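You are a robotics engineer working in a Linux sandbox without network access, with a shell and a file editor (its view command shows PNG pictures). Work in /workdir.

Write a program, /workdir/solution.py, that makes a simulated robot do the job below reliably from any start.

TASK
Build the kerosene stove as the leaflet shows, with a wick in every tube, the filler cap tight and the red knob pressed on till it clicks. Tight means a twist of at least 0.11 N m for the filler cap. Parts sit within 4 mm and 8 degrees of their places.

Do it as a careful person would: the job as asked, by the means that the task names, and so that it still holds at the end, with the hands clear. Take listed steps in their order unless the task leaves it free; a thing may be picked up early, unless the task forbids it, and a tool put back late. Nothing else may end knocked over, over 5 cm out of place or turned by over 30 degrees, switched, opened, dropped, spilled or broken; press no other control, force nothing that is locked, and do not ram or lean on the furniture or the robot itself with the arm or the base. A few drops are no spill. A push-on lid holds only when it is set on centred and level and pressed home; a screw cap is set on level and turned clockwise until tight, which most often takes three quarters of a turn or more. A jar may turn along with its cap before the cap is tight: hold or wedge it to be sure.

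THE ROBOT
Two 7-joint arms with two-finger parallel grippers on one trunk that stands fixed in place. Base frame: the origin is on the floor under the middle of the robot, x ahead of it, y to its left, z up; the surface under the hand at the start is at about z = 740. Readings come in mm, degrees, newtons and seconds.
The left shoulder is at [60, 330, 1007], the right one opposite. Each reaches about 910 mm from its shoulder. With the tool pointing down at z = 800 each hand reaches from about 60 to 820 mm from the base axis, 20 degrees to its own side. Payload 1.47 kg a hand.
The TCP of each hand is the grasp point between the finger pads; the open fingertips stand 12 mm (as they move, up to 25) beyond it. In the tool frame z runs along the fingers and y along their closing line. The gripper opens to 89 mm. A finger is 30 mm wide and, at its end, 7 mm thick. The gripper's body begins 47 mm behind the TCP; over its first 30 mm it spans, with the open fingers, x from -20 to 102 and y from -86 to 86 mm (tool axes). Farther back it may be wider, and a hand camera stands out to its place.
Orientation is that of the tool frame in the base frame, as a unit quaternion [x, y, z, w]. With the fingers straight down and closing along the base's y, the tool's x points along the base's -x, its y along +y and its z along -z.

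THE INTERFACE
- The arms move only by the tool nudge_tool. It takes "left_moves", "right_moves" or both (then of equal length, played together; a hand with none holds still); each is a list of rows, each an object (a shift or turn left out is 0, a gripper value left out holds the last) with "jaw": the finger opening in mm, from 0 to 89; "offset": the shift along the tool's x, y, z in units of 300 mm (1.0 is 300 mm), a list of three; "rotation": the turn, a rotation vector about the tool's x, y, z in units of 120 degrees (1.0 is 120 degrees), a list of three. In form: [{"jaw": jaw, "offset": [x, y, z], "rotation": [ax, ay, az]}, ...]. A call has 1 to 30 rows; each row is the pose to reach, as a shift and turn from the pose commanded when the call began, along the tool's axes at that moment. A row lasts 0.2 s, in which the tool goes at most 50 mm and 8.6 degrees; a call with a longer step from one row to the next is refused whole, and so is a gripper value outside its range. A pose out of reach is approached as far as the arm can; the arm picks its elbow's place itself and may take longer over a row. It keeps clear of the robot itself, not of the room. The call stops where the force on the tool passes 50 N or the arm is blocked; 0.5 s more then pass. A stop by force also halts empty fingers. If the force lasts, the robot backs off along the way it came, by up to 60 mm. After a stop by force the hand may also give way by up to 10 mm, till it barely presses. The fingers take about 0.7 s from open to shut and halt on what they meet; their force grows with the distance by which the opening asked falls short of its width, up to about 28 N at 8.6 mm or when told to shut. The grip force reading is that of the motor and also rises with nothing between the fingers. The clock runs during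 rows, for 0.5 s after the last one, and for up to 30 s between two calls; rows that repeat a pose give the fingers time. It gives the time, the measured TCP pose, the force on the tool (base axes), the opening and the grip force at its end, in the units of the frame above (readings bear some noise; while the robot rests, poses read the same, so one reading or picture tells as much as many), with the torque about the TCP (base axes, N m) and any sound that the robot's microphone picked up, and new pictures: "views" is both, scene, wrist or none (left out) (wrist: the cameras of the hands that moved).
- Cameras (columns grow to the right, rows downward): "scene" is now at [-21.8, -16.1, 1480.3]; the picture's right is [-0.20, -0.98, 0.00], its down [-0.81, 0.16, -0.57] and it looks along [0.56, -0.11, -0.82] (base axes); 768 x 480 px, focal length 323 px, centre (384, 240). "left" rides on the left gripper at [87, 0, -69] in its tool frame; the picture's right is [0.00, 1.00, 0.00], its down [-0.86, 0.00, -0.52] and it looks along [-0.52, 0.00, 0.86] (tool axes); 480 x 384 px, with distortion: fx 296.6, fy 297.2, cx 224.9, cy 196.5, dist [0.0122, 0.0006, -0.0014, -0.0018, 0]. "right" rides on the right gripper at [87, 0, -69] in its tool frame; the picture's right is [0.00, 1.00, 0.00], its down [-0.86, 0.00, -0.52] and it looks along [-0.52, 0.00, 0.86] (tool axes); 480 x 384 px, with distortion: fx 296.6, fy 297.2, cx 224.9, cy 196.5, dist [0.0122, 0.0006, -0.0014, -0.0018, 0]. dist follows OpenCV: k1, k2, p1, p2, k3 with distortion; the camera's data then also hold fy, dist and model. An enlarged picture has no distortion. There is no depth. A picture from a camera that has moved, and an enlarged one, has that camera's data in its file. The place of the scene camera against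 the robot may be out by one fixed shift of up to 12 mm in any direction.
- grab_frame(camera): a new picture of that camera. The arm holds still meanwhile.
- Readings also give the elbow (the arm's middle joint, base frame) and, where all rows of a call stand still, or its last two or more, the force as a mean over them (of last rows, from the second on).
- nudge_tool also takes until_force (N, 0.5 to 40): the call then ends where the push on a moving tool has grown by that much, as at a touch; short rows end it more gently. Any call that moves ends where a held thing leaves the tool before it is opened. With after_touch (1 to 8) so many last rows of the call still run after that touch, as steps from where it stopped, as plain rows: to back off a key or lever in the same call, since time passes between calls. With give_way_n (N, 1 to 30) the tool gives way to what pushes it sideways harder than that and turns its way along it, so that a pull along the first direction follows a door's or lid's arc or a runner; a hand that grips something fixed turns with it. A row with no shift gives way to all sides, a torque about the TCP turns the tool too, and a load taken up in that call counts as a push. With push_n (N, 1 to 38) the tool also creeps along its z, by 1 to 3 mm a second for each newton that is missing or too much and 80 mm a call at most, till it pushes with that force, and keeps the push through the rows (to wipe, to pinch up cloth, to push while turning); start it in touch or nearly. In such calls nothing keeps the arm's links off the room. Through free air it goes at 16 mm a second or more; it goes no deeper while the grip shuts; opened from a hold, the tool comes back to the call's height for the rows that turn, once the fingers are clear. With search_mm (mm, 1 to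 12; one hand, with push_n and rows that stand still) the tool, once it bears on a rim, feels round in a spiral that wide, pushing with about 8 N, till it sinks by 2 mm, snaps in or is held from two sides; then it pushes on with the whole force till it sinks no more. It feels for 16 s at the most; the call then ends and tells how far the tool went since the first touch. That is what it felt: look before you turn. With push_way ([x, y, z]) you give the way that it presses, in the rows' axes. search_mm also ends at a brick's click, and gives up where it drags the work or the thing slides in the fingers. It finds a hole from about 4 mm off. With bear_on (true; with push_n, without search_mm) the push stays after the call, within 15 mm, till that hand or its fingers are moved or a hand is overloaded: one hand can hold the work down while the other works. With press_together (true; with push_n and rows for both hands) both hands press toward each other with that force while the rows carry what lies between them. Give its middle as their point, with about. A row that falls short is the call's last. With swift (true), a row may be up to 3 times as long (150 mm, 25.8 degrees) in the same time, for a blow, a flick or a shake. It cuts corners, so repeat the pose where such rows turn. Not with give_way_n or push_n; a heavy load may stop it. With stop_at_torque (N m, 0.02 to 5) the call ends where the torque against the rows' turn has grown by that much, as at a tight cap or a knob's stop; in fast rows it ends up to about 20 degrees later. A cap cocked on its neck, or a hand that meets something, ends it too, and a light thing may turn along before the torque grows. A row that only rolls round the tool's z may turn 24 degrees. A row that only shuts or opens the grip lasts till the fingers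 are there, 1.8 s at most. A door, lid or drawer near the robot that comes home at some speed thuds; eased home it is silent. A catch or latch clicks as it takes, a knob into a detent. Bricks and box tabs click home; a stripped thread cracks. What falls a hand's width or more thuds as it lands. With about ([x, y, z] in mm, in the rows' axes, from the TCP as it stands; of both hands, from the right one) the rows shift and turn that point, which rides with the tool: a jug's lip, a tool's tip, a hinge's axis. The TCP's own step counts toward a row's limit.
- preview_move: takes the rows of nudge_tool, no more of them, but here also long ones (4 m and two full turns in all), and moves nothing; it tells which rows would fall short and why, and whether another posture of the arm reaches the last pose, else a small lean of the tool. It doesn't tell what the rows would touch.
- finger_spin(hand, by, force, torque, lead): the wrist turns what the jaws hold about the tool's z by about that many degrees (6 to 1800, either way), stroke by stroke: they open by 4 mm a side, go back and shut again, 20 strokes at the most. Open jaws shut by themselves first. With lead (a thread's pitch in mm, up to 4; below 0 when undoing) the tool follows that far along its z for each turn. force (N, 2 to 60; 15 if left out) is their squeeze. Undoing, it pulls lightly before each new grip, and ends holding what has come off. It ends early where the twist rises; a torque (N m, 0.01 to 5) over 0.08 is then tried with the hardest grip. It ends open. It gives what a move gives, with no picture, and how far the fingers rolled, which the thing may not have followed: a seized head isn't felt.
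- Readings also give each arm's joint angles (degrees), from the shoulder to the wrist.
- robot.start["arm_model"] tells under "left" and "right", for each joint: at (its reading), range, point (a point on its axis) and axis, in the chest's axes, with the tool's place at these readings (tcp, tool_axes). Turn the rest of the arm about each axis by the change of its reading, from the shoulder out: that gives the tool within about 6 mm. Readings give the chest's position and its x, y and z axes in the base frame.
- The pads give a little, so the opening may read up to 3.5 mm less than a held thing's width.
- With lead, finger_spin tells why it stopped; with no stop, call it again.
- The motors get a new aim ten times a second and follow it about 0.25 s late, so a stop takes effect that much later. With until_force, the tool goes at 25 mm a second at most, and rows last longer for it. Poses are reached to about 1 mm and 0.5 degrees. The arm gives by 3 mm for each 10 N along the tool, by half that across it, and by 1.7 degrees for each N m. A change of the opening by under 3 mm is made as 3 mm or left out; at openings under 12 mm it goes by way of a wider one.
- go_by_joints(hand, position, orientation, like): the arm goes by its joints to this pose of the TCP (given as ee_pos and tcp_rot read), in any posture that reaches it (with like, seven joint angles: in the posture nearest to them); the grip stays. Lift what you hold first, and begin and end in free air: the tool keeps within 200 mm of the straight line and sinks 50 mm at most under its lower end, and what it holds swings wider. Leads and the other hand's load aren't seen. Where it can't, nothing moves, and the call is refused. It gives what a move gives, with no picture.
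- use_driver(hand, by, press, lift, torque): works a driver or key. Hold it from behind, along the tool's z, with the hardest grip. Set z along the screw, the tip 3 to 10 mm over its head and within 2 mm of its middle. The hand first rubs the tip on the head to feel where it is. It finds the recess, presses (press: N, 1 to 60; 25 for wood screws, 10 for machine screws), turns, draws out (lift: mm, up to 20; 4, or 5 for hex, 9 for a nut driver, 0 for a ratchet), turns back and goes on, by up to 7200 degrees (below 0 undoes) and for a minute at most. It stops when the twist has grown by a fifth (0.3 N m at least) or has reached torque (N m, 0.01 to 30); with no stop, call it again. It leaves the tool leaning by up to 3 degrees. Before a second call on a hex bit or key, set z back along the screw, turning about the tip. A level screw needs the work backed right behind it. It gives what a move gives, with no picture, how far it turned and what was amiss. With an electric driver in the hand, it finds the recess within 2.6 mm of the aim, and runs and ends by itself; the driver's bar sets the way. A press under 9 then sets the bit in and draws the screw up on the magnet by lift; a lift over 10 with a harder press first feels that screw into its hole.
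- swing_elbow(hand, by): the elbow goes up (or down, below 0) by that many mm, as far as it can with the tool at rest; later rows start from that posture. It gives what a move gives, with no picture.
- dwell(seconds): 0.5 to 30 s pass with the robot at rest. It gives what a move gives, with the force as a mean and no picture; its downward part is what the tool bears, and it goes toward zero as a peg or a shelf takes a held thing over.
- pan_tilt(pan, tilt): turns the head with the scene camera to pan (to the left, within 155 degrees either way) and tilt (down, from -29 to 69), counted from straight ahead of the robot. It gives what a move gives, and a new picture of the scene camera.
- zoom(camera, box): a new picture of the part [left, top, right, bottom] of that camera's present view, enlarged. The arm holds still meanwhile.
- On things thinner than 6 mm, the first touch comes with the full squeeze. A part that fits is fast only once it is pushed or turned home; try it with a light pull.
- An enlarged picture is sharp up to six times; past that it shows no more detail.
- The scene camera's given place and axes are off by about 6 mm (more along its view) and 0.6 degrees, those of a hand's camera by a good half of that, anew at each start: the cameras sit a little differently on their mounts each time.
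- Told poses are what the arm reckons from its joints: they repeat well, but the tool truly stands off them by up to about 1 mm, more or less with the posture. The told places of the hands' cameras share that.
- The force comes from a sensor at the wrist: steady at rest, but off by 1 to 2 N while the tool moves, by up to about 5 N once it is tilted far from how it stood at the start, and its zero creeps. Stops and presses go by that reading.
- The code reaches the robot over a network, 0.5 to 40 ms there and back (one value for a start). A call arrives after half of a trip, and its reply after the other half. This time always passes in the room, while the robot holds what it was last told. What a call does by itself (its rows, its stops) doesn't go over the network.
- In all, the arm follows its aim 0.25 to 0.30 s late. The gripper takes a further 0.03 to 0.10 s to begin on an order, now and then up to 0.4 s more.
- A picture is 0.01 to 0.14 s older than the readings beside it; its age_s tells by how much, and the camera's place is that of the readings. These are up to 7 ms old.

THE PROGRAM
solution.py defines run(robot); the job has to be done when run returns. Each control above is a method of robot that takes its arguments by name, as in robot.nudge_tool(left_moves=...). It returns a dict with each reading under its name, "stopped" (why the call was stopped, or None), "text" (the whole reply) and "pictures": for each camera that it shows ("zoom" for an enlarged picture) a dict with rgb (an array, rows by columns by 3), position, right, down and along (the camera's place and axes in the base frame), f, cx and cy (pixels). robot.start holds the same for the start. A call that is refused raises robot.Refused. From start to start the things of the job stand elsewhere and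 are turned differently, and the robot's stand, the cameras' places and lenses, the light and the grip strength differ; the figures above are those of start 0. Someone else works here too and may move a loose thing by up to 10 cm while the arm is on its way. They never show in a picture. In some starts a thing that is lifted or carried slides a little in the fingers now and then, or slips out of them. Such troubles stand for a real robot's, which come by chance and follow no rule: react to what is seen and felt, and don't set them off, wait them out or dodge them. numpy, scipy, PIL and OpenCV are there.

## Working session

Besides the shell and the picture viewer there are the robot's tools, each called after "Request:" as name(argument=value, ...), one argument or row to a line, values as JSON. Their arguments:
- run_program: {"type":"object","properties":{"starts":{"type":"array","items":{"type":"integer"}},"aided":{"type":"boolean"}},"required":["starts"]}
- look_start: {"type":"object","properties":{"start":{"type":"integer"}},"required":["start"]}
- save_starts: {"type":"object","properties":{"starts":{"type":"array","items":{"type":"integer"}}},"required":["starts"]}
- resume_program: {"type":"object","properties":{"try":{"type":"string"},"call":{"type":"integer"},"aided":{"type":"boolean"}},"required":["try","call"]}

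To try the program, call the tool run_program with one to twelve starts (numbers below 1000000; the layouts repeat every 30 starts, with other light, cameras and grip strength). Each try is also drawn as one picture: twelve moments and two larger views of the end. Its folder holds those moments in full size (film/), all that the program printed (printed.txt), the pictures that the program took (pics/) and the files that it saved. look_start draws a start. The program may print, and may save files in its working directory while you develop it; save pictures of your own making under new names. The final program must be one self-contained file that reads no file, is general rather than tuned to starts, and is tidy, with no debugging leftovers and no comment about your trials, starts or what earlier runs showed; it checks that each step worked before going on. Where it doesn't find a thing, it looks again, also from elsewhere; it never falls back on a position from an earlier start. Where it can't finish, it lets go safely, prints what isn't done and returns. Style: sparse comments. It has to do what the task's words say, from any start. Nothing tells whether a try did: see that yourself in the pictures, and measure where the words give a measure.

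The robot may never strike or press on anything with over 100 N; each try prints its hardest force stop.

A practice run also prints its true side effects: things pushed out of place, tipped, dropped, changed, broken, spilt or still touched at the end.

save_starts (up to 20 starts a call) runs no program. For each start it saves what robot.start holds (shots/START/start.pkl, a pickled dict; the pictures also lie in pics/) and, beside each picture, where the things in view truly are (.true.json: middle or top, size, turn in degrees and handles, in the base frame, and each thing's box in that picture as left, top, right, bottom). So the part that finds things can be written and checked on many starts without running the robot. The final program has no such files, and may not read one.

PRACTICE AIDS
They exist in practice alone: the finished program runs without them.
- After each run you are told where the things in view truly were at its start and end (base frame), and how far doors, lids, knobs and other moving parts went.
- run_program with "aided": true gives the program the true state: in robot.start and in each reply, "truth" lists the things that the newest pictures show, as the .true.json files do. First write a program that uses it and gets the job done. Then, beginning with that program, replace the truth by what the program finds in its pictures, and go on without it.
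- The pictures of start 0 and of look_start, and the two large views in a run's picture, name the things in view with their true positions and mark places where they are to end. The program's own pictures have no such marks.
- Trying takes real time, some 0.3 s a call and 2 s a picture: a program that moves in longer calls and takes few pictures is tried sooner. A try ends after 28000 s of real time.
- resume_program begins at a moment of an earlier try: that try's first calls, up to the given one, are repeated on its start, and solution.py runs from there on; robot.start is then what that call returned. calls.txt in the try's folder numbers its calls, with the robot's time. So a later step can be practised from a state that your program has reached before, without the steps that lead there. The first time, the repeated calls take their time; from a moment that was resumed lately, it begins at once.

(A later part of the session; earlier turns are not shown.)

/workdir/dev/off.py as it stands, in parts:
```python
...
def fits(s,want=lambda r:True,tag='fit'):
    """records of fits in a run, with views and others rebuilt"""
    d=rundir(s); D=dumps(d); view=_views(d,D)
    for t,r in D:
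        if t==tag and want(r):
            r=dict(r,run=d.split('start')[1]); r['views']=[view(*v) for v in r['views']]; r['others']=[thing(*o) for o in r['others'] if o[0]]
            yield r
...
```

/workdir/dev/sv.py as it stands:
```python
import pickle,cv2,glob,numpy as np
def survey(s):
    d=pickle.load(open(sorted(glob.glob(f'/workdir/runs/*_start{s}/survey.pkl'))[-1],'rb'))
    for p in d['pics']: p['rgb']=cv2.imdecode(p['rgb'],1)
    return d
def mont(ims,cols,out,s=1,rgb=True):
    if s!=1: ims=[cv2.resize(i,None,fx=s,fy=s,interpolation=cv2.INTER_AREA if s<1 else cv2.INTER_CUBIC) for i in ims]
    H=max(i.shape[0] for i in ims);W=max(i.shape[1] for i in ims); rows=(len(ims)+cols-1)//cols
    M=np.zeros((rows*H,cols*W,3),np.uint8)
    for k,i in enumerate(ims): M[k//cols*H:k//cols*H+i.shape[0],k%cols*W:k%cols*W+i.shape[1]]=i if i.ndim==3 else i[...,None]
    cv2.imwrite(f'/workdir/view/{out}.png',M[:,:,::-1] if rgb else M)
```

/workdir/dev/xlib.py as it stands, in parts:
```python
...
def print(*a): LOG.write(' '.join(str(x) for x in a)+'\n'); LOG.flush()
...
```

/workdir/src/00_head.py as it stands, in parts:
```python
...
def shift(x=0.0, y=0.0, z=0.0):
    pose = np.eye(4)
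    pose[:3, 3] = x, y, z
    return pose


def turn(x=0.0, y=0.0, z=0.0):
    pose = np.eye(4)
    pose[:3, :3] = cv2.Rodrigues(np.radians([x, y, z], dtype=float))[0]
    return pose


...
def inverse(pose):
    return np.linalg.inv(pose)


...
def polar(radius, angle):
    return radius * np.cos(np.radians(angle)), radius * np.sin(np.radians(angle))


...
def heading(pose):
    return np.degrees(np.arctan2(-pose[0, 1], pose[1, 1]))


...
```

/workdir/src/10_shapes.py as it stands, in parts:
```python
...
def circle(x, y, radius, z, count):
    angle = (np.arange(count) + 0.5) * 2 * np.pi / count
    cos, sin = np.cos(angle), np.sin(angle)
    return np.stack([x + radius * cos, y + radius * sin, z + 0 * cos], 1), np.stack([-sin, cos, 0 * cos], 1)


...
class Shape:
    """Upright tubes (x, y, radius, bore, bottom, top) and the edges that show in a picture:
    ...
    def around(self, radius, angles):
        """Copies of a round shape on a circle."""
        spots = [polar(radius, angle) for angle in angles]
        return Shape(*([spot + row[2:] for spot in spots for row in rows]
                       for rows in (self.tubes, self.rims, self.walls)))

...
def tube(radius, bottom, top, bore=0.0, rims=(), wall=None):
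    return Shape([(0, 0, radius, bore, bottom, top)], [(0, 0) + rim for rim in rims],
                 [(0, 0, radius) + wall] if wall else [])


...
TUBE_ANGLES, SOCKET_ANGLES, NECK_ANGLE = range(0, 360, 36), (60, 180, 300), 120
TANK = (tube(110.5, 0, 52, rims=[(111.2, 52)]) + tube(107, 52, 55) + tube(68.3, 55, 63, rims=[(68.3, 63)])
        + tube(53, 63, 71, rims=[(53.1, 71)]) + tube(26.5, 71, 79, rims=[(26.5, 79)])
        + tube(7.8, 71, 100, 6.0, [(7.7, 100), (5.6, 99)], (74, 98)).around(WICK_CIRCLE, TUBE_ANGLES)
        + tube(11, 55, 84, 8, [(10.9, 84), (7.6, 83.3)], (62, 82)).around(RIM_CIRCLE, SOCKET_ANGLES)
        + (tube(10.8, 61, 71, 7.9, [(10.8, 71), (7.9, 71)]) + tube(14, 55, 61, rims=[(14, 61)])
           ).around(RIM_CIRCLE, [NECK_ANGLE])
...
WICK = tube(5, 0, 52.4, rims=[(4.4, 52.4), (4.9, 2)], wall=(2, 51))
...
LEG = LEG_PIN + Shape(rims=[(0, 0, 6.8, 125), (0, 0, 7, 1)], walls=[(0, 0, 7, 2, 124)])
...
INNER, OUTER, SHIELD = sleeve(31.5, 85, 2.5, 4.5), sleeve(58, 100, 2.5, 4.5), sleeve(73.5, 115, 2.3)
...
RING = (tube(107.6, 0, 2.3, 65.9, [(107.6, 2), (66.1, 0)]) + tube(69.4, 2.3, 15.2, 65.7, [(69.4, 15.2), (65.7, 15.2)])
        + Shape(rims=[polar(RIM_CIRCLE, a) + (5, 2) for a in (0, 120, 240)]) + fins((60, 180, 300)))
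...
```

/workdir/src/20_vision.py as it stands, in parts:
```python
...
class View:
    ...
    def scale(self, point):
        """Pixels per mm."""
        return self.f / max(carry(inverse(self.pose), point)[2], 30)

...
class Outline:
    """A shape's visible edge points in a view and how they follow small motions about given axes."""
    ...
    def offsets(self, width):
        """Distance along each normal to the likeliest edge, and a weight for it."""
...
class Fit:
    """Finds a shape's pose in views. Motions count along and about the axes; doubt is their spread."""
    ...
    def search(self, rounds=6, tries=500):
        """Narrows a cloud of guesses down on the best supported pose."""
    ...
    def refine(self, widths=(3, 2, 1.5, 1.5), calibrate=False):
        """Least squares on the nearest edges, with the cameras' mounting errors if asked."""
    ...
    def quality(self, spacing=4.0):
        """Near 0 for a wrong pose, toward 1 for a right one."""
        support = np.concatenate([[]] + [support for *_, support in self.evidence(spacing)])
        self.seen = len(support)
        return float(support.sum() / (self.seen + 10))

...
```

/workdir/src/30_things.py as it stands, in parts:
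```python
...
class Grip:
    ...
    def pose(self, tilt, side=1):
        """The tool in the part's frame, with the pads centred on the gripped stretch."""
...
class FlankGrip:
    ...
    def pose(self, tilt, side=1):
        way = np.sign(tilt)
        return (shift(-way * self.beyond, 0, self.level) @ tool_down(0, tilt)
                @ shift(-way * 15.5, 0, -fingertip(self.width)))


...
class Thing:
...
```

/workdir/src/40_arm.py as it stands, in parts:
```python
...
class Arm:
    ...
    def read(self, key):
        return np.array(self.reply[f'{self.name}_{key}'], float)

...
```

```bash
cd /workdir && cat dev/fm.py | head -30; sed -n 60,90p dev/off.py; sed -n '795,835p;1042,1078p' runs/031_start178/log.txt | grep -E 'fit|lower|spin|plan' | cut -c1-200; ls runs/031_start178/fit14[0-6]*
```

```text
import sys,cv2,numpy as np,glob,os
# usage: fm.py cols scale run fitnumbers...   (or run:number)
cols,s,run=int(sys.argv[1]),float(sys.argv[2]),sys.argv[3]
ims=[]
for n in sys.argv[4:]:
    r=run
    if ':' in n: r,n=n.split(':')
    d=sorted(glob.glob(f'/workdir/runs/{r}*')+glob.glob(f'/workdir/runs/*_start{r}'))[-1]
    f=glob.glob(f'{d}/fit{int(n):03d}_*.jpg')[0]
    im=cv2.resize(cv2.imread(f),None,fx=s,fy=s,interpolation=cv2.INTER_AREA)
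    cv2.putText(im,r+' '+os.path.basename(f)[:-4],(3,12),0,.45,(0,255,255),1); ims.append(im)
H=max(i.shape[0] for i in ims);W=max(i.shape[1] for i in ims)
M=np.zeros(((len(ims)+cols-1)//cols*H,cols*W,3),np.uint8)
for k,i in enumerate(ims): M[k//cols*H:k//cols*H+i.shape[0],k%cols*W:k%cols*W+i.shape[1]]=i
cv2.imwrite('/workdir/view/a.png',M)
def fits(s,want=lambda r:True,tag='fit'):
    """records of fits in a run, with views and others rebuilt"""
    d=rundir(s); D=dumps(d); view=_views(d,D)
    for t,r in D:
        if t==tag and want(r):
            r=dict(r,run=d.split('start')[1]); r['views']=[view(*v) for v in r['views']]; r['others']=[thing(*o) for o in r['others'] if o[0]]
            yield r
def asfit(r,pose=None):
    return Fit(globals()[r['shape']],r['pose'] if pose is None else pose,r['axes'],r['doubt'],r['views'],r['others'])
  fit132 tank q 0.65 [('s', 366, 0.66)] at [519.57 -40.55 741.31] d [-1.1   0.02  1.31] rot [-0.   0.  -0.2] lean 0.0 sd [1.01 1.24 0.92 0.   0.  ]
  fit133 held q 0.82 [('r', 214, 0.82), ('s', 195, 0.84)] at [519.86 -41.58 838.72] d [ 0.22 -0.04 -0.68] rot [-0.1  0.   0. ] lean 0.3 sd [0.12 0.15 0.35 0.11 0.06]
lowered to -1.7 peck 0 off [-0.43 -0.49]
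  fit134 tank q 0.62 [('r', 252, 0.63)] at [520.76 -40.87 738.9 ] d [ 0.1 -0.3 -1.1] rot [-0.   0.  -0.2] lean 0.0 sd [0.64 0.59 0.4  0.   0.  ]
  fit135 tank q 0.66 [('s', 342, 0.67)] at [519.8  -40.81 741.5 ] d [-0.96  0.07  1.5 ] rot [-0.  0. -0.] lean 0.0 sd [1.   1.24 0.91 0.   0.  ]
  fit136 seated q 0.79 [('r', 177, 0.72), ('s', 192, 0.82)] at [521.39 -41.55 795.26] d [ 0.63 -0.68  0.26] rot [ 0.  -0.4  0. ] lean 0.4 sd [0.23 0.19 0.18 0.08 0.09]
plan leg cost 1.7 right slant 0 0 wind 155 154 open 30 level 103 stopover False cpu 138
  fit137 refit q 0.71 [('r', 196, 0.63), ('s', 217, 0.78)] at [ 420.15 -232.35  748.89] d [-0.68 -0.05  0.19] rot [ 0.   0.2 -0. ] lean 0.0 sd [0.54 0.36 0.19 0.07 0.08]
spin cost 0.9 rise 0.0 spin 190
  fit138 tank q 0.65 [('r', 404, 0.66)] at [519.   -40.26 738.8 ] d [-1.76  0.61 -1.2 ] rot [-0.  -0.   0.5] lean 0.0 sd [0.39 0.42 0.28 0.   0.  ]
  fit139 tank q 0.84 [('s', 299, 0.86)] at [520.48 -40.06 738.3 ] d [ 1.48  0.2  -1.7 ] rot [-0.  -0.  -0.2] lean 0.0 sd [0.71 1.03 0.74 0.   0.  ]
  fit140 held q 0.80 [('r', 178, 0.85), ('s', 82, 0.65)] at [614.96 -38.77 840.44] d [0.5  0.34 0.76] rot [-0.1  0.1  0. ] lean 0.4 sd [0.32 0.13 0.25 0.08 0.18]
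lowered to 30.3 peck 0 off [-0.   -0.66]
spin cost 7.8 rise 0.0 spin 190
  fit159 tank q 0.66 [('r', 390, 0.67)] at [519.37 -39.96 738.91] d [-1.6  -0.35 -1.09] rot [-0.  -0.   0.3] lean 0.0 sd [0.4  0.43 0.27 0.   0.  ]
  fit160 tank q 0.85 [('s', 300, 0.86)] at [520.56 -39.94 738.29] d [ 1.19  0.02 -1.71] rot [-0.  -0.  -0.2] lean 0.0 sd [0.7  1.04 0.74 0.   0.  ]
  fit161 held q 0.77 [('r', 186, 0.82), ('s', 75, 0.64)] at [614.88 -36.67 839.95] d [-0.06  0.18 -0.24] rot [-0.1  0.   0. ] lean 0.1 sd [0.32 0.12 0.31 0.09 0.19]
lowered to 30.1 peck 0 off [0.07 0.52]
lowered to 30.1 peck 1 off [-0.63 -0.23]
lowered to 0.2 peck 2 off [-0.63 -0.43]
  fit162 tank q 0.62 [('r', 442, 0.62)] at [519.78 -40.07 739.15] d [ 0.41 -0.11 -0.85] rot [-0.   0.   0.1] lean 0.0 sd [0.32 0.35 0.19 0.   0.  ]
  fit163 tank q 0.84 [('s', 308, 0.86)] at [520.5  -39.84 738.22] d [ 0.72  0.23 -1.78] rot [-0.  -0.  -0.1] lean 0.0 sd [0.65 0.94 0.67 0.   0.  ]
  fit164 seated q 0.79 [('r', 119, 0.84), ('s', 61, 0.68)] at [616.12 -38.4  795.76] d [ 2.41 -1.9   0.76] rot [ 0.1  0.4 -0. ] lean 0.4 sd [0.8  0.29 0.37 0.12 0.36]
runs/031_start178/fit140_held.jpg
runs/031_start178/fit143_held.jpg
runs/031_start178/fit146_held.jpg
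```

```bash
cd /workdir && cat > dev/t54.py <<'E'
exec(open('/workdir/dev/off.py').read())
r=next(fits('031_start178',lambda r:r['n']==146))
tank=[o for o in r['others'] if o.shape is TANK][0]; sh=[o for o in r['others'] if o.shape is SHIELD][0]
print(tank.pose[:3,3],heading(tank.pose),sh.pose[:3,3])
ims=[]
for v in r['views']:
    im=cv2.resize(((v.rgb/255)**.7*255).astype(np.uint8),None,fx=2*384/v.rgb.shape[0],fy=2*384/v.rgb.shape[0],interpolation=cv2.INTER_CUBIC); z=2*384/v.rgb.shape[0]
    for t,c in ((tank,(255,0,255)),(sh,(255,255,0)),(Thing(LEG,r['pose']),(0,255,255))):
        o=Outline(v,t.shape,t.pose,t.pose,[x for x in r['others'] if x is not t],5,np.zeros(2))
        for q in o.pixels: cv2.circle(im,tuple(np.round((q+.5)*z-.5).astype(int).tolist()),1,c,-1)
    ims.append(im)
cv2.imwrite('/workdir/view/a.png',ims[0][...,::-1])
E
python3 dev/t54.py
```

```text
[519.27 -40.17 740.  ] -177.8397880996728 [519.91 -40.84 795.26]
```

View /workdir/view/a.png

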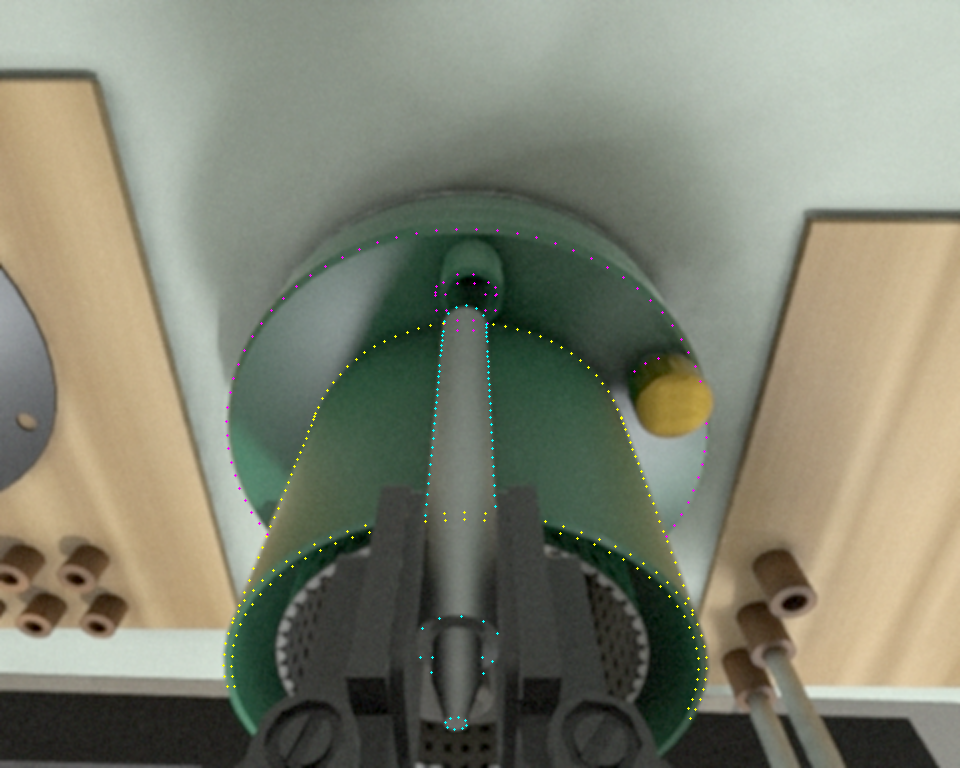

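```bash
cd /workdir && cat > dev/t55.py <<'E'
exec(open('/workdir/dev/off.py').read())
def log(*a): pass
SOCK=tube(11,55,84,8,[(10.9,84),(7.6,83.3)],(62,82))
rows={0:[],1:[],2:[]}; geo=[]
for run in sys.argv[1:]:
    recs=list(fits(run,lambda r:r['tag'] in('seated',) and r['shape'] in('WICK','KNOB','CAP','INNER')))[::2]
    views=[v for r in recs for v in r['views']]
    tank=[o for o in recs[0]['others'] if o.shape is TANK][0]
    # bring all views into one tank frame
    for r in recs:
        t=[o for o in r['others'] if o.shape is TANK][0]
        for v in r['views']: v.told=tank.pose@inverse(t.pose)@v.told
    others=[o for o in recs[-1]['others'] if o.shape is WICK]
    core=Shape(TANK.tubes,[r for r in TANK.rims if abs(np.hypot(*r[:2])-94)>2],[w for w in TANK.walls if abs(np.hypot(*w[:2])-94)>2])
    f=Fit(core,tank.pose,tank.pose,[0]*6,views,others)
    for v in views: v.play=0.003
    f.refine()
    for k,a in enumerate(SOCKET_ANGLES):
        pose=tank.pose@turn(z=a)@shift(94)
        g=Fit(SOCK,pose,pose,[1.5,1.5,1,0,0,0],views,others+[Thing(tube(68,0,63)+tube(53,63,71),tank.pose)]); g.slips=dict(f.slips)
        for v in views: v.play=1e-5
        g.slips={v:np.zeros(2) for v in views}
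        g.search(5).refine()
        rows[k].append(np.r_[g.change[:3],g.quality()])
    print(run,[np.round(rows[k][-1],2) for k in range(3)],flush=True)
print([np.median(rows[k],0).round(2) for k in range(3)])
E
python3 dev/t55.py 031_start178 031_start179 031_start180 031_start175 031_start176 031_start177 031_start169 031_start166
```

```text
Traceback (most recent call last):
  File "/workdir/dev/t55.py", line 24, in <module>
    rows[k].append(np.r_[g.change[:3],g.quality()])
                                      ~~~~~~~~~^^
  File "/workdir/src/20_vision.py", line 307, in quality
    support = np.concatenate([[]] + [support for *_, support in self.evidence(spacing)])
                                                                ~~~~~~~~~~~~~^^^^^^^^^
  File "/workdir/src/20_vision.py", line 302, in evidence
    own = outline.view.edges_of(self.others).query(outline.traits, distance_upper_bound=3)[0] > 3
          ~~~~~~~~~~~~~~~~~~~~~^^^^^^^^^^^^^
  File "/workdir/src/20_vision.py", line 82, in edges_of
    self.traits[key] = Outline(self, thing.shape, thing.pose, thing.pose, (), 2.0, 0).traits
                       ~~~~~~~^^^^^^^^^^^^^^^^^^^^^^^^^^^^^^^^^^^^^^^^^^^^^^^^^^^^^^^
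  File "/workdir/src/20_vision.py", line 163, in __init__
    points, tangents = shape.edges(carry(inverse(pose), eye), spacing / self.scale)
                       ~~~~~~~~~~~^^^^^^^^^^^^^^^^^^^^^^^^^^^^^^^^^^^^^^^^^^^^^^^^^
  File "/workdir/src/10_shapes.py", line 52, in edges
    points, tangents = (np.vstack(rows) for rows in zip(*curves))
    ^^^^^^^^^^^^^^^^
ValueError: not enough values to unpack (expected 2, got 0)
```

```bash
cd /workdir && sed -i 's/tube(68,0,63)+tube(53,63,71)/tube(68,0,63,rims=[(68,63)])+tube(53,63,71)/' dev/t55.py && python3 dev/t55.py 031_start178 031_start179 031_start180 031_start175 031_start176 031_start177 031_start169 031_start166
```

```text
031_start178 [array([0.6 , 0.48, 0.58, 0.67]), array([ 1.26, -0.4 ,  0.16,  0.67]), array([ 0.33, -0.87, -0.1 ,  0.57])]
031_start179 [array([0.72, 0.29, 0.65, 0.66]), array([0.87, 0.19, 1.18, 0.62]), array([ 0.81, -0.  ,  0.28,  0.56])]
031_start180 [array([1.03, 0.13, 0.8 , 0.61]), array([ 0.7 , -0.44,  0.78,  0.68]), array([1.02, 0.05, 1.36, 0.67])]
031_start175 [array([0.6 , 0.51, 2.17, 0.61]), array([0.64, 0.67, 0.23, 0.51]), array([1.08, 0.26, 0.6 , 0.61])]
031_start176 [array([0.75, 0.11, 0.79, 0.63]), array([ 0.59, -0.69,  0.65,  0.66]), array([0.36, 0.27, 0.97, 0.57])]
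031_start177 [array([ 0.47,  0.05, -1.62,  0.61]), array([ 0.57, -0.19,  0.31,  0.65]), array([ 1.08,  0.41, -1.09,  0.6 ])]
031_start169 [array([ 1.56,  2.36, -0.68,  0.66]), array([ 2.69, -0.61, -0.64,  0.55]), array([-0.67, -0.69, -0.5 ,  0.59])]
031_start166 [array([ 1.19,  0.3 , -0.89,  0.62]), array([ 0.43, -0.51, -0.09,  0.63]), array([ 0.37, -0.09, -1.47,  0.6 ])]
[array([0.74, 0.3 , 0.61, 0.63]), array([ 0.67, -0.42,  0.27,  0.64]), array([0.59, 0.02, 0.09, 0.59])]
```

```bash
cd /workdir && cat > dev/t56.py <<'E'
exec(open('/workdir/dev/off.py').read())
def log(*a): pass
data=[]
for run in sys.argv[1:]:
    recs=list(fits(run,lambda r:r['tag'] in('seated',) and r['shape'] in('WICK','KNOB','CAP','INNER')))[::3]
    for r in recs:
        t=[o for o in r['others'] if o.shape is TANK][0]
        for v in r['views']:
            if v.scale(t.pose[:3,3])>1.2: data.append((v,t,[o for o in r['others'] if o is not t]))
print(len(data))
def scan(name,make,xs,ys):
    S=np.zeros((len(xs),len(ys))); N=S.copy()
    for v,t,others in data:
        for i,x in enumerate(xs):
            for j,y in enumerate(ys):
                sh=Shape(TANK.tubes[:4]+tube(10.5,55,83,8.3).around(95,SOCKET_ANGLES).tubes)+make(x,y).around(95,SOCKET_ANGLES)
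                o=Outline(v,sh,t.pose,t.pose,others,4,np.zeros(2))
                if o.count>5:
                    off,w=o.offsets(1.5); S[i,j]+=(w*np.exp(-(off/0.7)**2)).sum(); N[i,j]+=o.count
    print(name,ys); 
    for x,row in zip(xs,S/N): print(x,(100*row).round().astype(int))
scan('rim',lambda r,z:Shape(rims=[(0,0,r,z)]),[7,7.4,7.8,8.2,10.4,10.8,11.2,11.6],[83,84,85,86,87])
scan('wall',lambda r,z:Shape(walls=[(0,0,r,60,83)]),[10.6,10.8,11,11.2,11.4],[0])
E
python3 dev/t56.py 031_start178 031_start179 031_start180 031_start175 031_start176 031_start177
```

```text
60
rim [83, 84, 85, 86, 87]
7 [26 19 14 12 12]
7.4 [24 19 14 13 13]
7.8 [18 19 15 16 15]
8.2 [14 17 20 18 17]
10.4 [14 16 15 15 15]
10.8 [15 19 21 17 13]
11.2 [15 19 22 15 12]
11.6 [13 15 15 13 12]
wall [0]
10.6 [31]
10.8 [33]
11 [31]
11.2 [25]
11.4 [19]
```

```bash
cd /workdir && sed -i '/^scan(/d' dev/t56.py && cat >> dev/t56.py <<'E'
scan('rim',lambda r,z:Shape(rims=[(0,0,r,z)]),[6.6,6.9,7.2,7.5,7.8,8.5,9,9.5],[81,82,82.5,83,83.5,85])
S={}
for run in sys.argv[1:]:
    for r in fits(run,lambda r:r['tag'] in('refit',) and r['shape']=='RING'):
        for v in r['views']:
            for R in (93,94,94.5,95,95.5,96):
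                for h in (4.5,5,5.5):
                    o=Outline(v,Shape(RING.tubes[1:],[polar(R,a)+(h,2) for a in (0,120,240)]),r['pose'],r['pose'],[],2,np.zeros(2))
                    if o.count>5:
                        off,w=o.offsets(1.5); S.setdefault((R,h),[]).extend(w*np.exp(-(off/0.7)**2))
print({k:round(100*np.mean(v)) for k,v in S.items()})
E
python3 dev/t56.py 031_start178 031_start179 031_start180 031_start175 031_start176 031_start177; grep -n 'RIM_CIRCLE' src/*.py | cut -c1-170
```

```text
60
rim [81, 82, 82.5, 83, 83.5, 85]
6.6 [16 18 20 21 19 15]
6.9 [18 21 24 25 23 15]
7.2 [18 23 25 26 25 14]
7.5 [16 21 22 23 22 14]
7.8 [17 18 19 18 18 15]
8.5 [18 15 13 14 15 25]
9 [-9223372036854775808 -9223372036854775808 -9223372036854775808                   16                   15                   22]
9.5 [-9223372036854775808 -9223372036854775808 -9223372036854775808                   16                   15                   12]
{(93, 4.5): 21, (93, 5): 20, (93, 5.5): 17, (94, 4.5): 26, (94, 5): 24, (94, 5.5): 21, (94.5, 4.5): 30, (94.5, 5): 25, (94.5, 5.5): 23, (95, 4.5): 30, (95, 5): 29, (95, 5.5): 23, (95.5, 4.5): 29, (95.5, 5): 30, (95.5, 5.5): 27, (96, 4.5): 27, (96, 5): 29, (96, 5.5): 28}
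src/10_shapes.py:119:WICK_CIRCLE, RIM_CIRCLE = 44.0, 94.0
src/10_shapes.py:125:        + tube(11, 55, 84, 8, [(10.9, 84), (7.6, 83.3)], (62, 82)).around(RIM_CIRCLE, SOCKET_ANGLES)
src/10_shapes.py:127:           ).around(RIM_CIRCLE, [NECK_ANGLE])
src/10_shapes.py:128:        + (tube(8, 55, 65, rims=[(8, 65)], wall=(57, 64)) + tube(3.5, 65, 75, wall=(66, 73))).around(RIM_CIRCLE, [0]))
src/10_shapes.py:142:        + Shape(rims=[polar(RIM_CIRCLE, a) + (5, 2) for a in (0, 120, 240)]) + fins((60, 180, 300)))
src/60_build.py:317:            'red knob': (RIM_CIRCLE, [0], 65), 'filler cap': (RIM_CIRCLE, [NECK_ANGLE], CAP_ON),
src/60_build.py:319:            'heat shield': (0, [0], 55), 'leg': (RIM_CIRCLE, SOCKET_ANGLES, 55)}[kind.name]/workdir/dev/t56.py:21: RuntimeWarning: invalid value encountered in divide
  for x,row in zip(xs,S/N): print(x,(100*row).round().astype(int))
/workdir/dev/t56.py:21: RuntimeWarning: invalid value encountered in cast
  for x,row in zip(xs,S/N): print(x,(100*row).round().astype(int))
```

```bash
cd /workdir && ls && wc -l src/*.py && cat src/10_shapes.py
```

```text
dev
log.txt
pics
runs
shots
solution.py
src
src_bak_0545
src_bak_1000
start0
view
    93 src/00_head.py
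    26 src/05_dev.py
   196 src/10_shapes.py
   337 src/20_vision.py
   414 src/30_things.py
   207 src/40_arm.py
   401 src/50_bench.py
   650 src/60_build.py
  2324 total

# ---------------------------------------------------------------- shapes

def circle(x, y, radius, z, count):
    angle = (np.arange(count) + 0.5) * 2 * np.pi / count
    cos, sin = np.cos(angle), np.sin(angle)
    return np.stack([x + radius * cos, y + radius * sin, z + 0 * cos], 1), np.stack([-sin, cos, 0 * cos], 1)


def segment(start, end, count):
    start, way = np.array(start, float), np.subtract(end, start)
    return start + np.outer((np.arange(count) + 0.5) / count, way), np.tile(way / norm(way), (count, 1))


class Shape:
    """Upright tubes (x, y, radius, bore, bottom, top) and the edges that show in a picture:
    rims (x, y, radius, z), the sides of walls (x, y, radius, bottom, top) and lines (start, end).
    Holes is the size of the dots on a perforated one."""

    def __init__(self, tubes=(), rims=(), walls=(), lines=(), holes=0.0):
        self.tubes, self.rims, self.walls, self.lines = list(tubes), list(rims), list(walls), list(lines)
        self.holes = holes

    def __add__(self, other):
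        return Shape(self.tubes + other.tubes, self.rims + other.rims, self.walls + other.walls,
                     self.lines + other.lines)

    def around(self, radius, angles):
        """Copies of a round shape on a circle."""
        spots = [polar(radius, angle) for angle in angles]
        return Shape(*([spot + row[2:] for spot in spots for row in rows]
                       for rows in (self.tubes, self.rims, self.walls)))

    def moved(self, x, y, z):
        """A round shape in another place."""
        return Shape([(x, y, r, bore, bottom + z, top + z) for _, _, r, bore, bottom, top in self.tubes],
                     [(x, y, r, height + z) for _, _, r, height in self.rims],
                     [(x, y, r, bottom + z, top + z) for _, _, r, bottom, top in self.walls])

    def edges(self, eye, spacing):
        """Points and tangents of the edges that the shape does not hide from the eye."""
        def count(length, least):
            return int(np.clip(length / spacing, least, 90))

        curves = [circle(x, y, r, z, count(2 * np.pi * r, 8)) for x, y, r, z in self.rims]
        curves += [segment(a, b, count(norm(np.subtract(a, b)), 1)) for a, b in self.lines]
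        for x, y, r, bottom, top in self.walls:
            toward = np.degrees(np.arctan2(eye[1] - y, eye[0] - x))
            half = np.degrees(np.arccos(min(1, r / np.hypot(eye[0] - x, eye[1] - y))))
            for dx, dy in (polar(r, toward + half), polar(r, toward - half)):
                curves.append(segment((x + dx, y + dy, bottom), (x + dx, y + dy, top), count(top - bottom, 2)))
        points, tangents = (np.vstack(rows) for rows in zip(*curves))
        shown = ~self.hides(points, eye)
        return points[shown], tangents[shown]

    def hides(self, points, eye, grow=-0.2):
        if not self.tubes:
            return np.zeros(len(points), bool)
        x, y, radius, bore, bottom, top = np.array(self.tubes, float).T
        ray = eye - points
        length = norm(ray)[:, None]
        dx, dy, dz = (ray / length + 1e-9).T[..., None]
        px, py, pz = points[:, :1] - x, points[:, 1:2] - y, points[:, 2:]
        low, high = np.sort([(bottom - grow - pz) / dz, (top + grow - pz) / dz], 0)
        low, high = np.maximum(low, 0), np.minimum(high, length)
        a, b, c = dx * dx + dy * dy, px * dx + py * dy, px * px + py * py

        def inside(r):
            root = np.sqrt(np.maximum(b * b - a * (c - r * r), 0))
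            return np.maximum(np.minimum((root - b) / a, high) - np.maximum((-root - b) / a, low), 0)

        return (inside(radius + grow) - inside(np.maximum(bore - grow, 0)) * (bore > 0) > 0.3).any(1)

    def distance(self, points):
        if not self.tubes:
            return np.full(len(points), np.inf)
        x, y, radius, bore, bottom, top = np.array(self.tubes, float).T
        off = np.hypot(points[:, :1] - x, points[:, 1:2] - y)
        across = np.maximum(off - radius, np.where(bore > 0, bore - off, -np.inf))
        along = np.maximum(bottom - points[:, 2:], points[:, 2:] - top)
        return np.where((across > 0) & (along > 0), np.hypot(across, along), np.maximum(across, along)).min(1)

    def lowest(self, pose):
        ends = carry(pose, [[(x, y, bottom), (x, y, top)] for x, y, _, _, bottom, top in self.tubes])
        return (ends[..., 2].min(1) - np.array(self.tubes)[:, 2] * norm(pose[2, :2])).min()

    def cloud(self):
        """Points on the surface, for keeping clear of it."""
        rings = [segment(a, b, int(norm(np.subtract(a, b)) / 6) + 1)[0] for a, b in self.lines]
        for x, y, radius, bore, bottom, top in self.tubes:
            profile = [(r, top) for r in np.arange(radius, bore - 0.1, -9)] + [(bore, top)]
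            profile += [(radius, z) for z in np.arange(top - 12, bottom, -12)] + [(radius, bottom)] * (bottom == 0)
            rings += [circle(x, y, r, z, int(np.clip(2.5 * r, 1, 20 + 0.8 * r)))[0] for r, z in profile]
        return np.vstack(rings)


def tube(radius, bottom, top, bore=0.0, rims=(), wall=None):
    return Shape([(0, 0, radius, bore, bottom, top)], [(0, 0) + rim for rim in rims],
                 [(0, 0, radius) + wall] if wall else [])


def sleeve(radius, height, wall, holes=0.0):
    bore = radius - wall
    rims = [(0, 0, r, z) for r in (radius, bore) for z in (height, 0)]
    return Shape([(0, 0, radius, bore, 0, height)], rims, [(0, 0, radius, 0, height)], holes=holes)


def fins(angles):
    shape = Shape()
    for angle in angles:
        corners = carry(turn(z=angle), [[69.5, -3, 26], [103.3, -3, 26], [103.3, 3, 26], [69.5, 3, 26]])
        shape += Shape(lines=zip(corners, np.roll(corners, 1, 0)))
        for radius in range(72, 103, 4):
            shape += tube(2.8, 0, 26).around(radius, [angle])
    return shape


WICK_CIRCLE, RIM_CIRCLE = 44.0, 94.0
TUBE_ANGLES, SOCKET_ANGLES, NECK_ANGLE = range(0, 360, 36), (60, 180, 300), 120

TANK = (tube(110.5, 0, 52, rims=[(111.2, 52)]) + tube(107, 52, 55) + tube(68.3, 55, 63, rims=[(68.3, 63)])
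        + tube(53, 63, 71, rims=[(53.1, 71)]) + tube(26.5, 71, 79, rims=[(26.5, 79)])
        + tube(7.8, 71, 100, 6.0, [(7.7, 100), (5.6, 99)], (74, 98)).around(WICK_CIRCLE, TUBE_ANGLES)
        + tube(11, 55, 84, 8, [(10.9, 84), (7.6, 83.3)], (62, 82)).around(RIM_CIRCLE, SOCKET_ANGLES)
        + (tube(10.8, 61, 71, 7.9, [(10.8, 71), (7.9, 71)]) + tube(14, 55, 61, rims=[(14, 61)])
           ).around(RIM_CIRCLE, [NECK_ANGLE])
        + (tube(8, 55, 65, rims=[(8, 65)], wall=(57, 64)) + tube(3.5, 65, 75, wall=(66, 73))).around(RIM_CIRCLE, [0]))
KNOB = (tube(13, 0, 13, rims=[(13, 0)], wall=(1, 12)) + tube(11.6, 21, 23, rims=[(11.6, 23)])
        + tube(13.8, 13, 21, rims=[(13.8, 13), (13.8, 21)], wall=(13.5, 20.5)))
KNOB_HOLE = tube(13, 0, 21, rims=[(4, 0)])
CAP = tube(15.1, 0, 16, rims=[(15.05, 16), (15.2, 0)], wall=(1, 14))
CAP_HOLE = tube(15.1, 0, 16, rims=[(11.8, 0)])
WICK = tube(5, 0, 52.4, rims=[(4.4, 52.4), (4.9, 2)], wall=(2, 51))
WICK_HOLDER = tube(11.2, 0, 18.4, rims=[(11.2, 18.4), (11.2, 0)], wall=(1, 17))
LEG_PIN = tube(7, 0, 125) + tube(3.9, 125, 131.5, wall=(126, 131.5)) + tube(1.5, 131.5, 138, rims=[(1.5, 138)])
LEG = LEG_PIN + Shape(rims=[(0, 0, 6.8, 125), (0, 0, 7, 1)], walls=[(0, 0, 7, 2, 124)])
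LEG_HOLDER = tube(13.2, 0, 30, rims=[(13.2, 30), (13.2, 0)], wall=(1, 29))
INNER, OUTER, SHIELD = sleeve(31.5, 85, 2.5, 4.5), sleeve(58, 100, 2.5, 4.5), sleeve(73.5, 115, 2.3)
SPREADER = tube(35, 8, 10.4, rims=[(35, 10.4)]) + tube(26, 0, 8) + tube(8.8, 10.4, 25, 0, [(8.6, 25)], (12, 24))
RING = (tube(107.6, 0, 2.3, 65.9, [(107.6, 2), (66.1, 0)]) + tube(69.4, 2.3, 15.2, 65.7, [(69.4, 15.2), (65.7, 15.2)])
        + Shape(rims=[polar(RIM_CIRCLE, a) + (5, 2) for a in (0, 120, 240)]) + fins((60, 180, 300)))


def sheet(lines):
    """Lines (across, up, across, up) on the leaflet, which leans back from its foot."""
    return Shape(lines=[carry(turn(y=30), [[0, a, b], [0, c, d]]) for a, b, c, d in lines])


LEAFLET = sheet([(-210, up, 210, up) for up in (1, 95, 183, 270, 300)] + [(y, 0, y, 300) for y in (-210, 210)]
                + [(101, 8, 101, 270), (0, 95, 0, 270), (-101, 95, -101, 270), (-52, 8, -52, 95)])
LEAFLET_BULK = (sheet([(-212, up, 212, up) for up in range(0, 306, 8)])
                + Shape(lines=[([x, y, 0], [x, y, min(x, 300 - x) * 1.73]) for y in (-212, 212)
                               for x in range(10, 300, 10)]))


LINK_RADIUS = 65.0


def fingertip(width):
    """How far the fingertips stand beyond the TCP."""
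    return np.sqrt(55 ** 2 - (width / 2 - 10) ** 2) - 30.7


@functools.lru_cache(maxsize=256)
def hand_boxes(width):
    """The hand as boxes in the tool frame: their middles and half sizes."""
    tip, inner = fingertip(width), width / 2
    knuckle = 56 + width / 3
    finger = [(15.7, inner, inner + 6.5, tip - 40, tip), (8, inner, inner + 13, tip - 45, tip - 7),
              (12, inner, inner + 22, tip - 53, tip - 38), (19, 0, knuckle - 14, tip - 64, tip - 48),
              (19, 0, knuckle, tip - 95, tip - 58)]
    boxes = [(-x, x, side * y0, side * y1, z0, z1) for x, y0, y1, z0, z1 in finger for side in (1, -1)]
    boxes += [(-37, 37, -52, 52, -170, -56), (-57, -30, -25, 25, -125, -78), (72, 111, -15, 15, -104, -61),
              (30, 95, -10, 10, -135, -90), (-52, 52, -52, 52, -300, -150)]
    bounds = np.array(boxes, float).reshape(-1, 3, 2)
    return bounds.mean(2), np.abs(bounds[..., 1] - bounds[..., 0]) / 2


def hand_distance(pose, width, points):
    middle, half = hand_boxes(round(width))
    local = carry(inverse(pose), points)
    local = local[(local > (middle - half).min(0) - 25).all(1) & (local < (middle + half).max(0) + 25).all(1)]
    outside = np.abs(local[:, None] - middle) - half
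    return (norm(np.maximum(outside, 0)) + np.minimum(outside.max(2), 0)).min(initial=25)


def hand_hides(pose, width, points, eye):
    middle, half = hand_boxes(round(width))
    local, eye = carry(inverse(pose), points), carry(inverse(pose), eye)
    apart = (np.abs(eye - middle) > half + 12).any(1)
    middle, half = middle[apart], half[apart] + 0.5
    ray = (eye - local + 1e-9)[:, None]
    near, far = np.sort([(middle - half - local[:, None]) / ray, (middle + half - local[:, None]) / ray], 0)
    return (np.minimum(far.min(2), 1) - np.maximum(near.max(2), 0) > 0.01).any(1)
```

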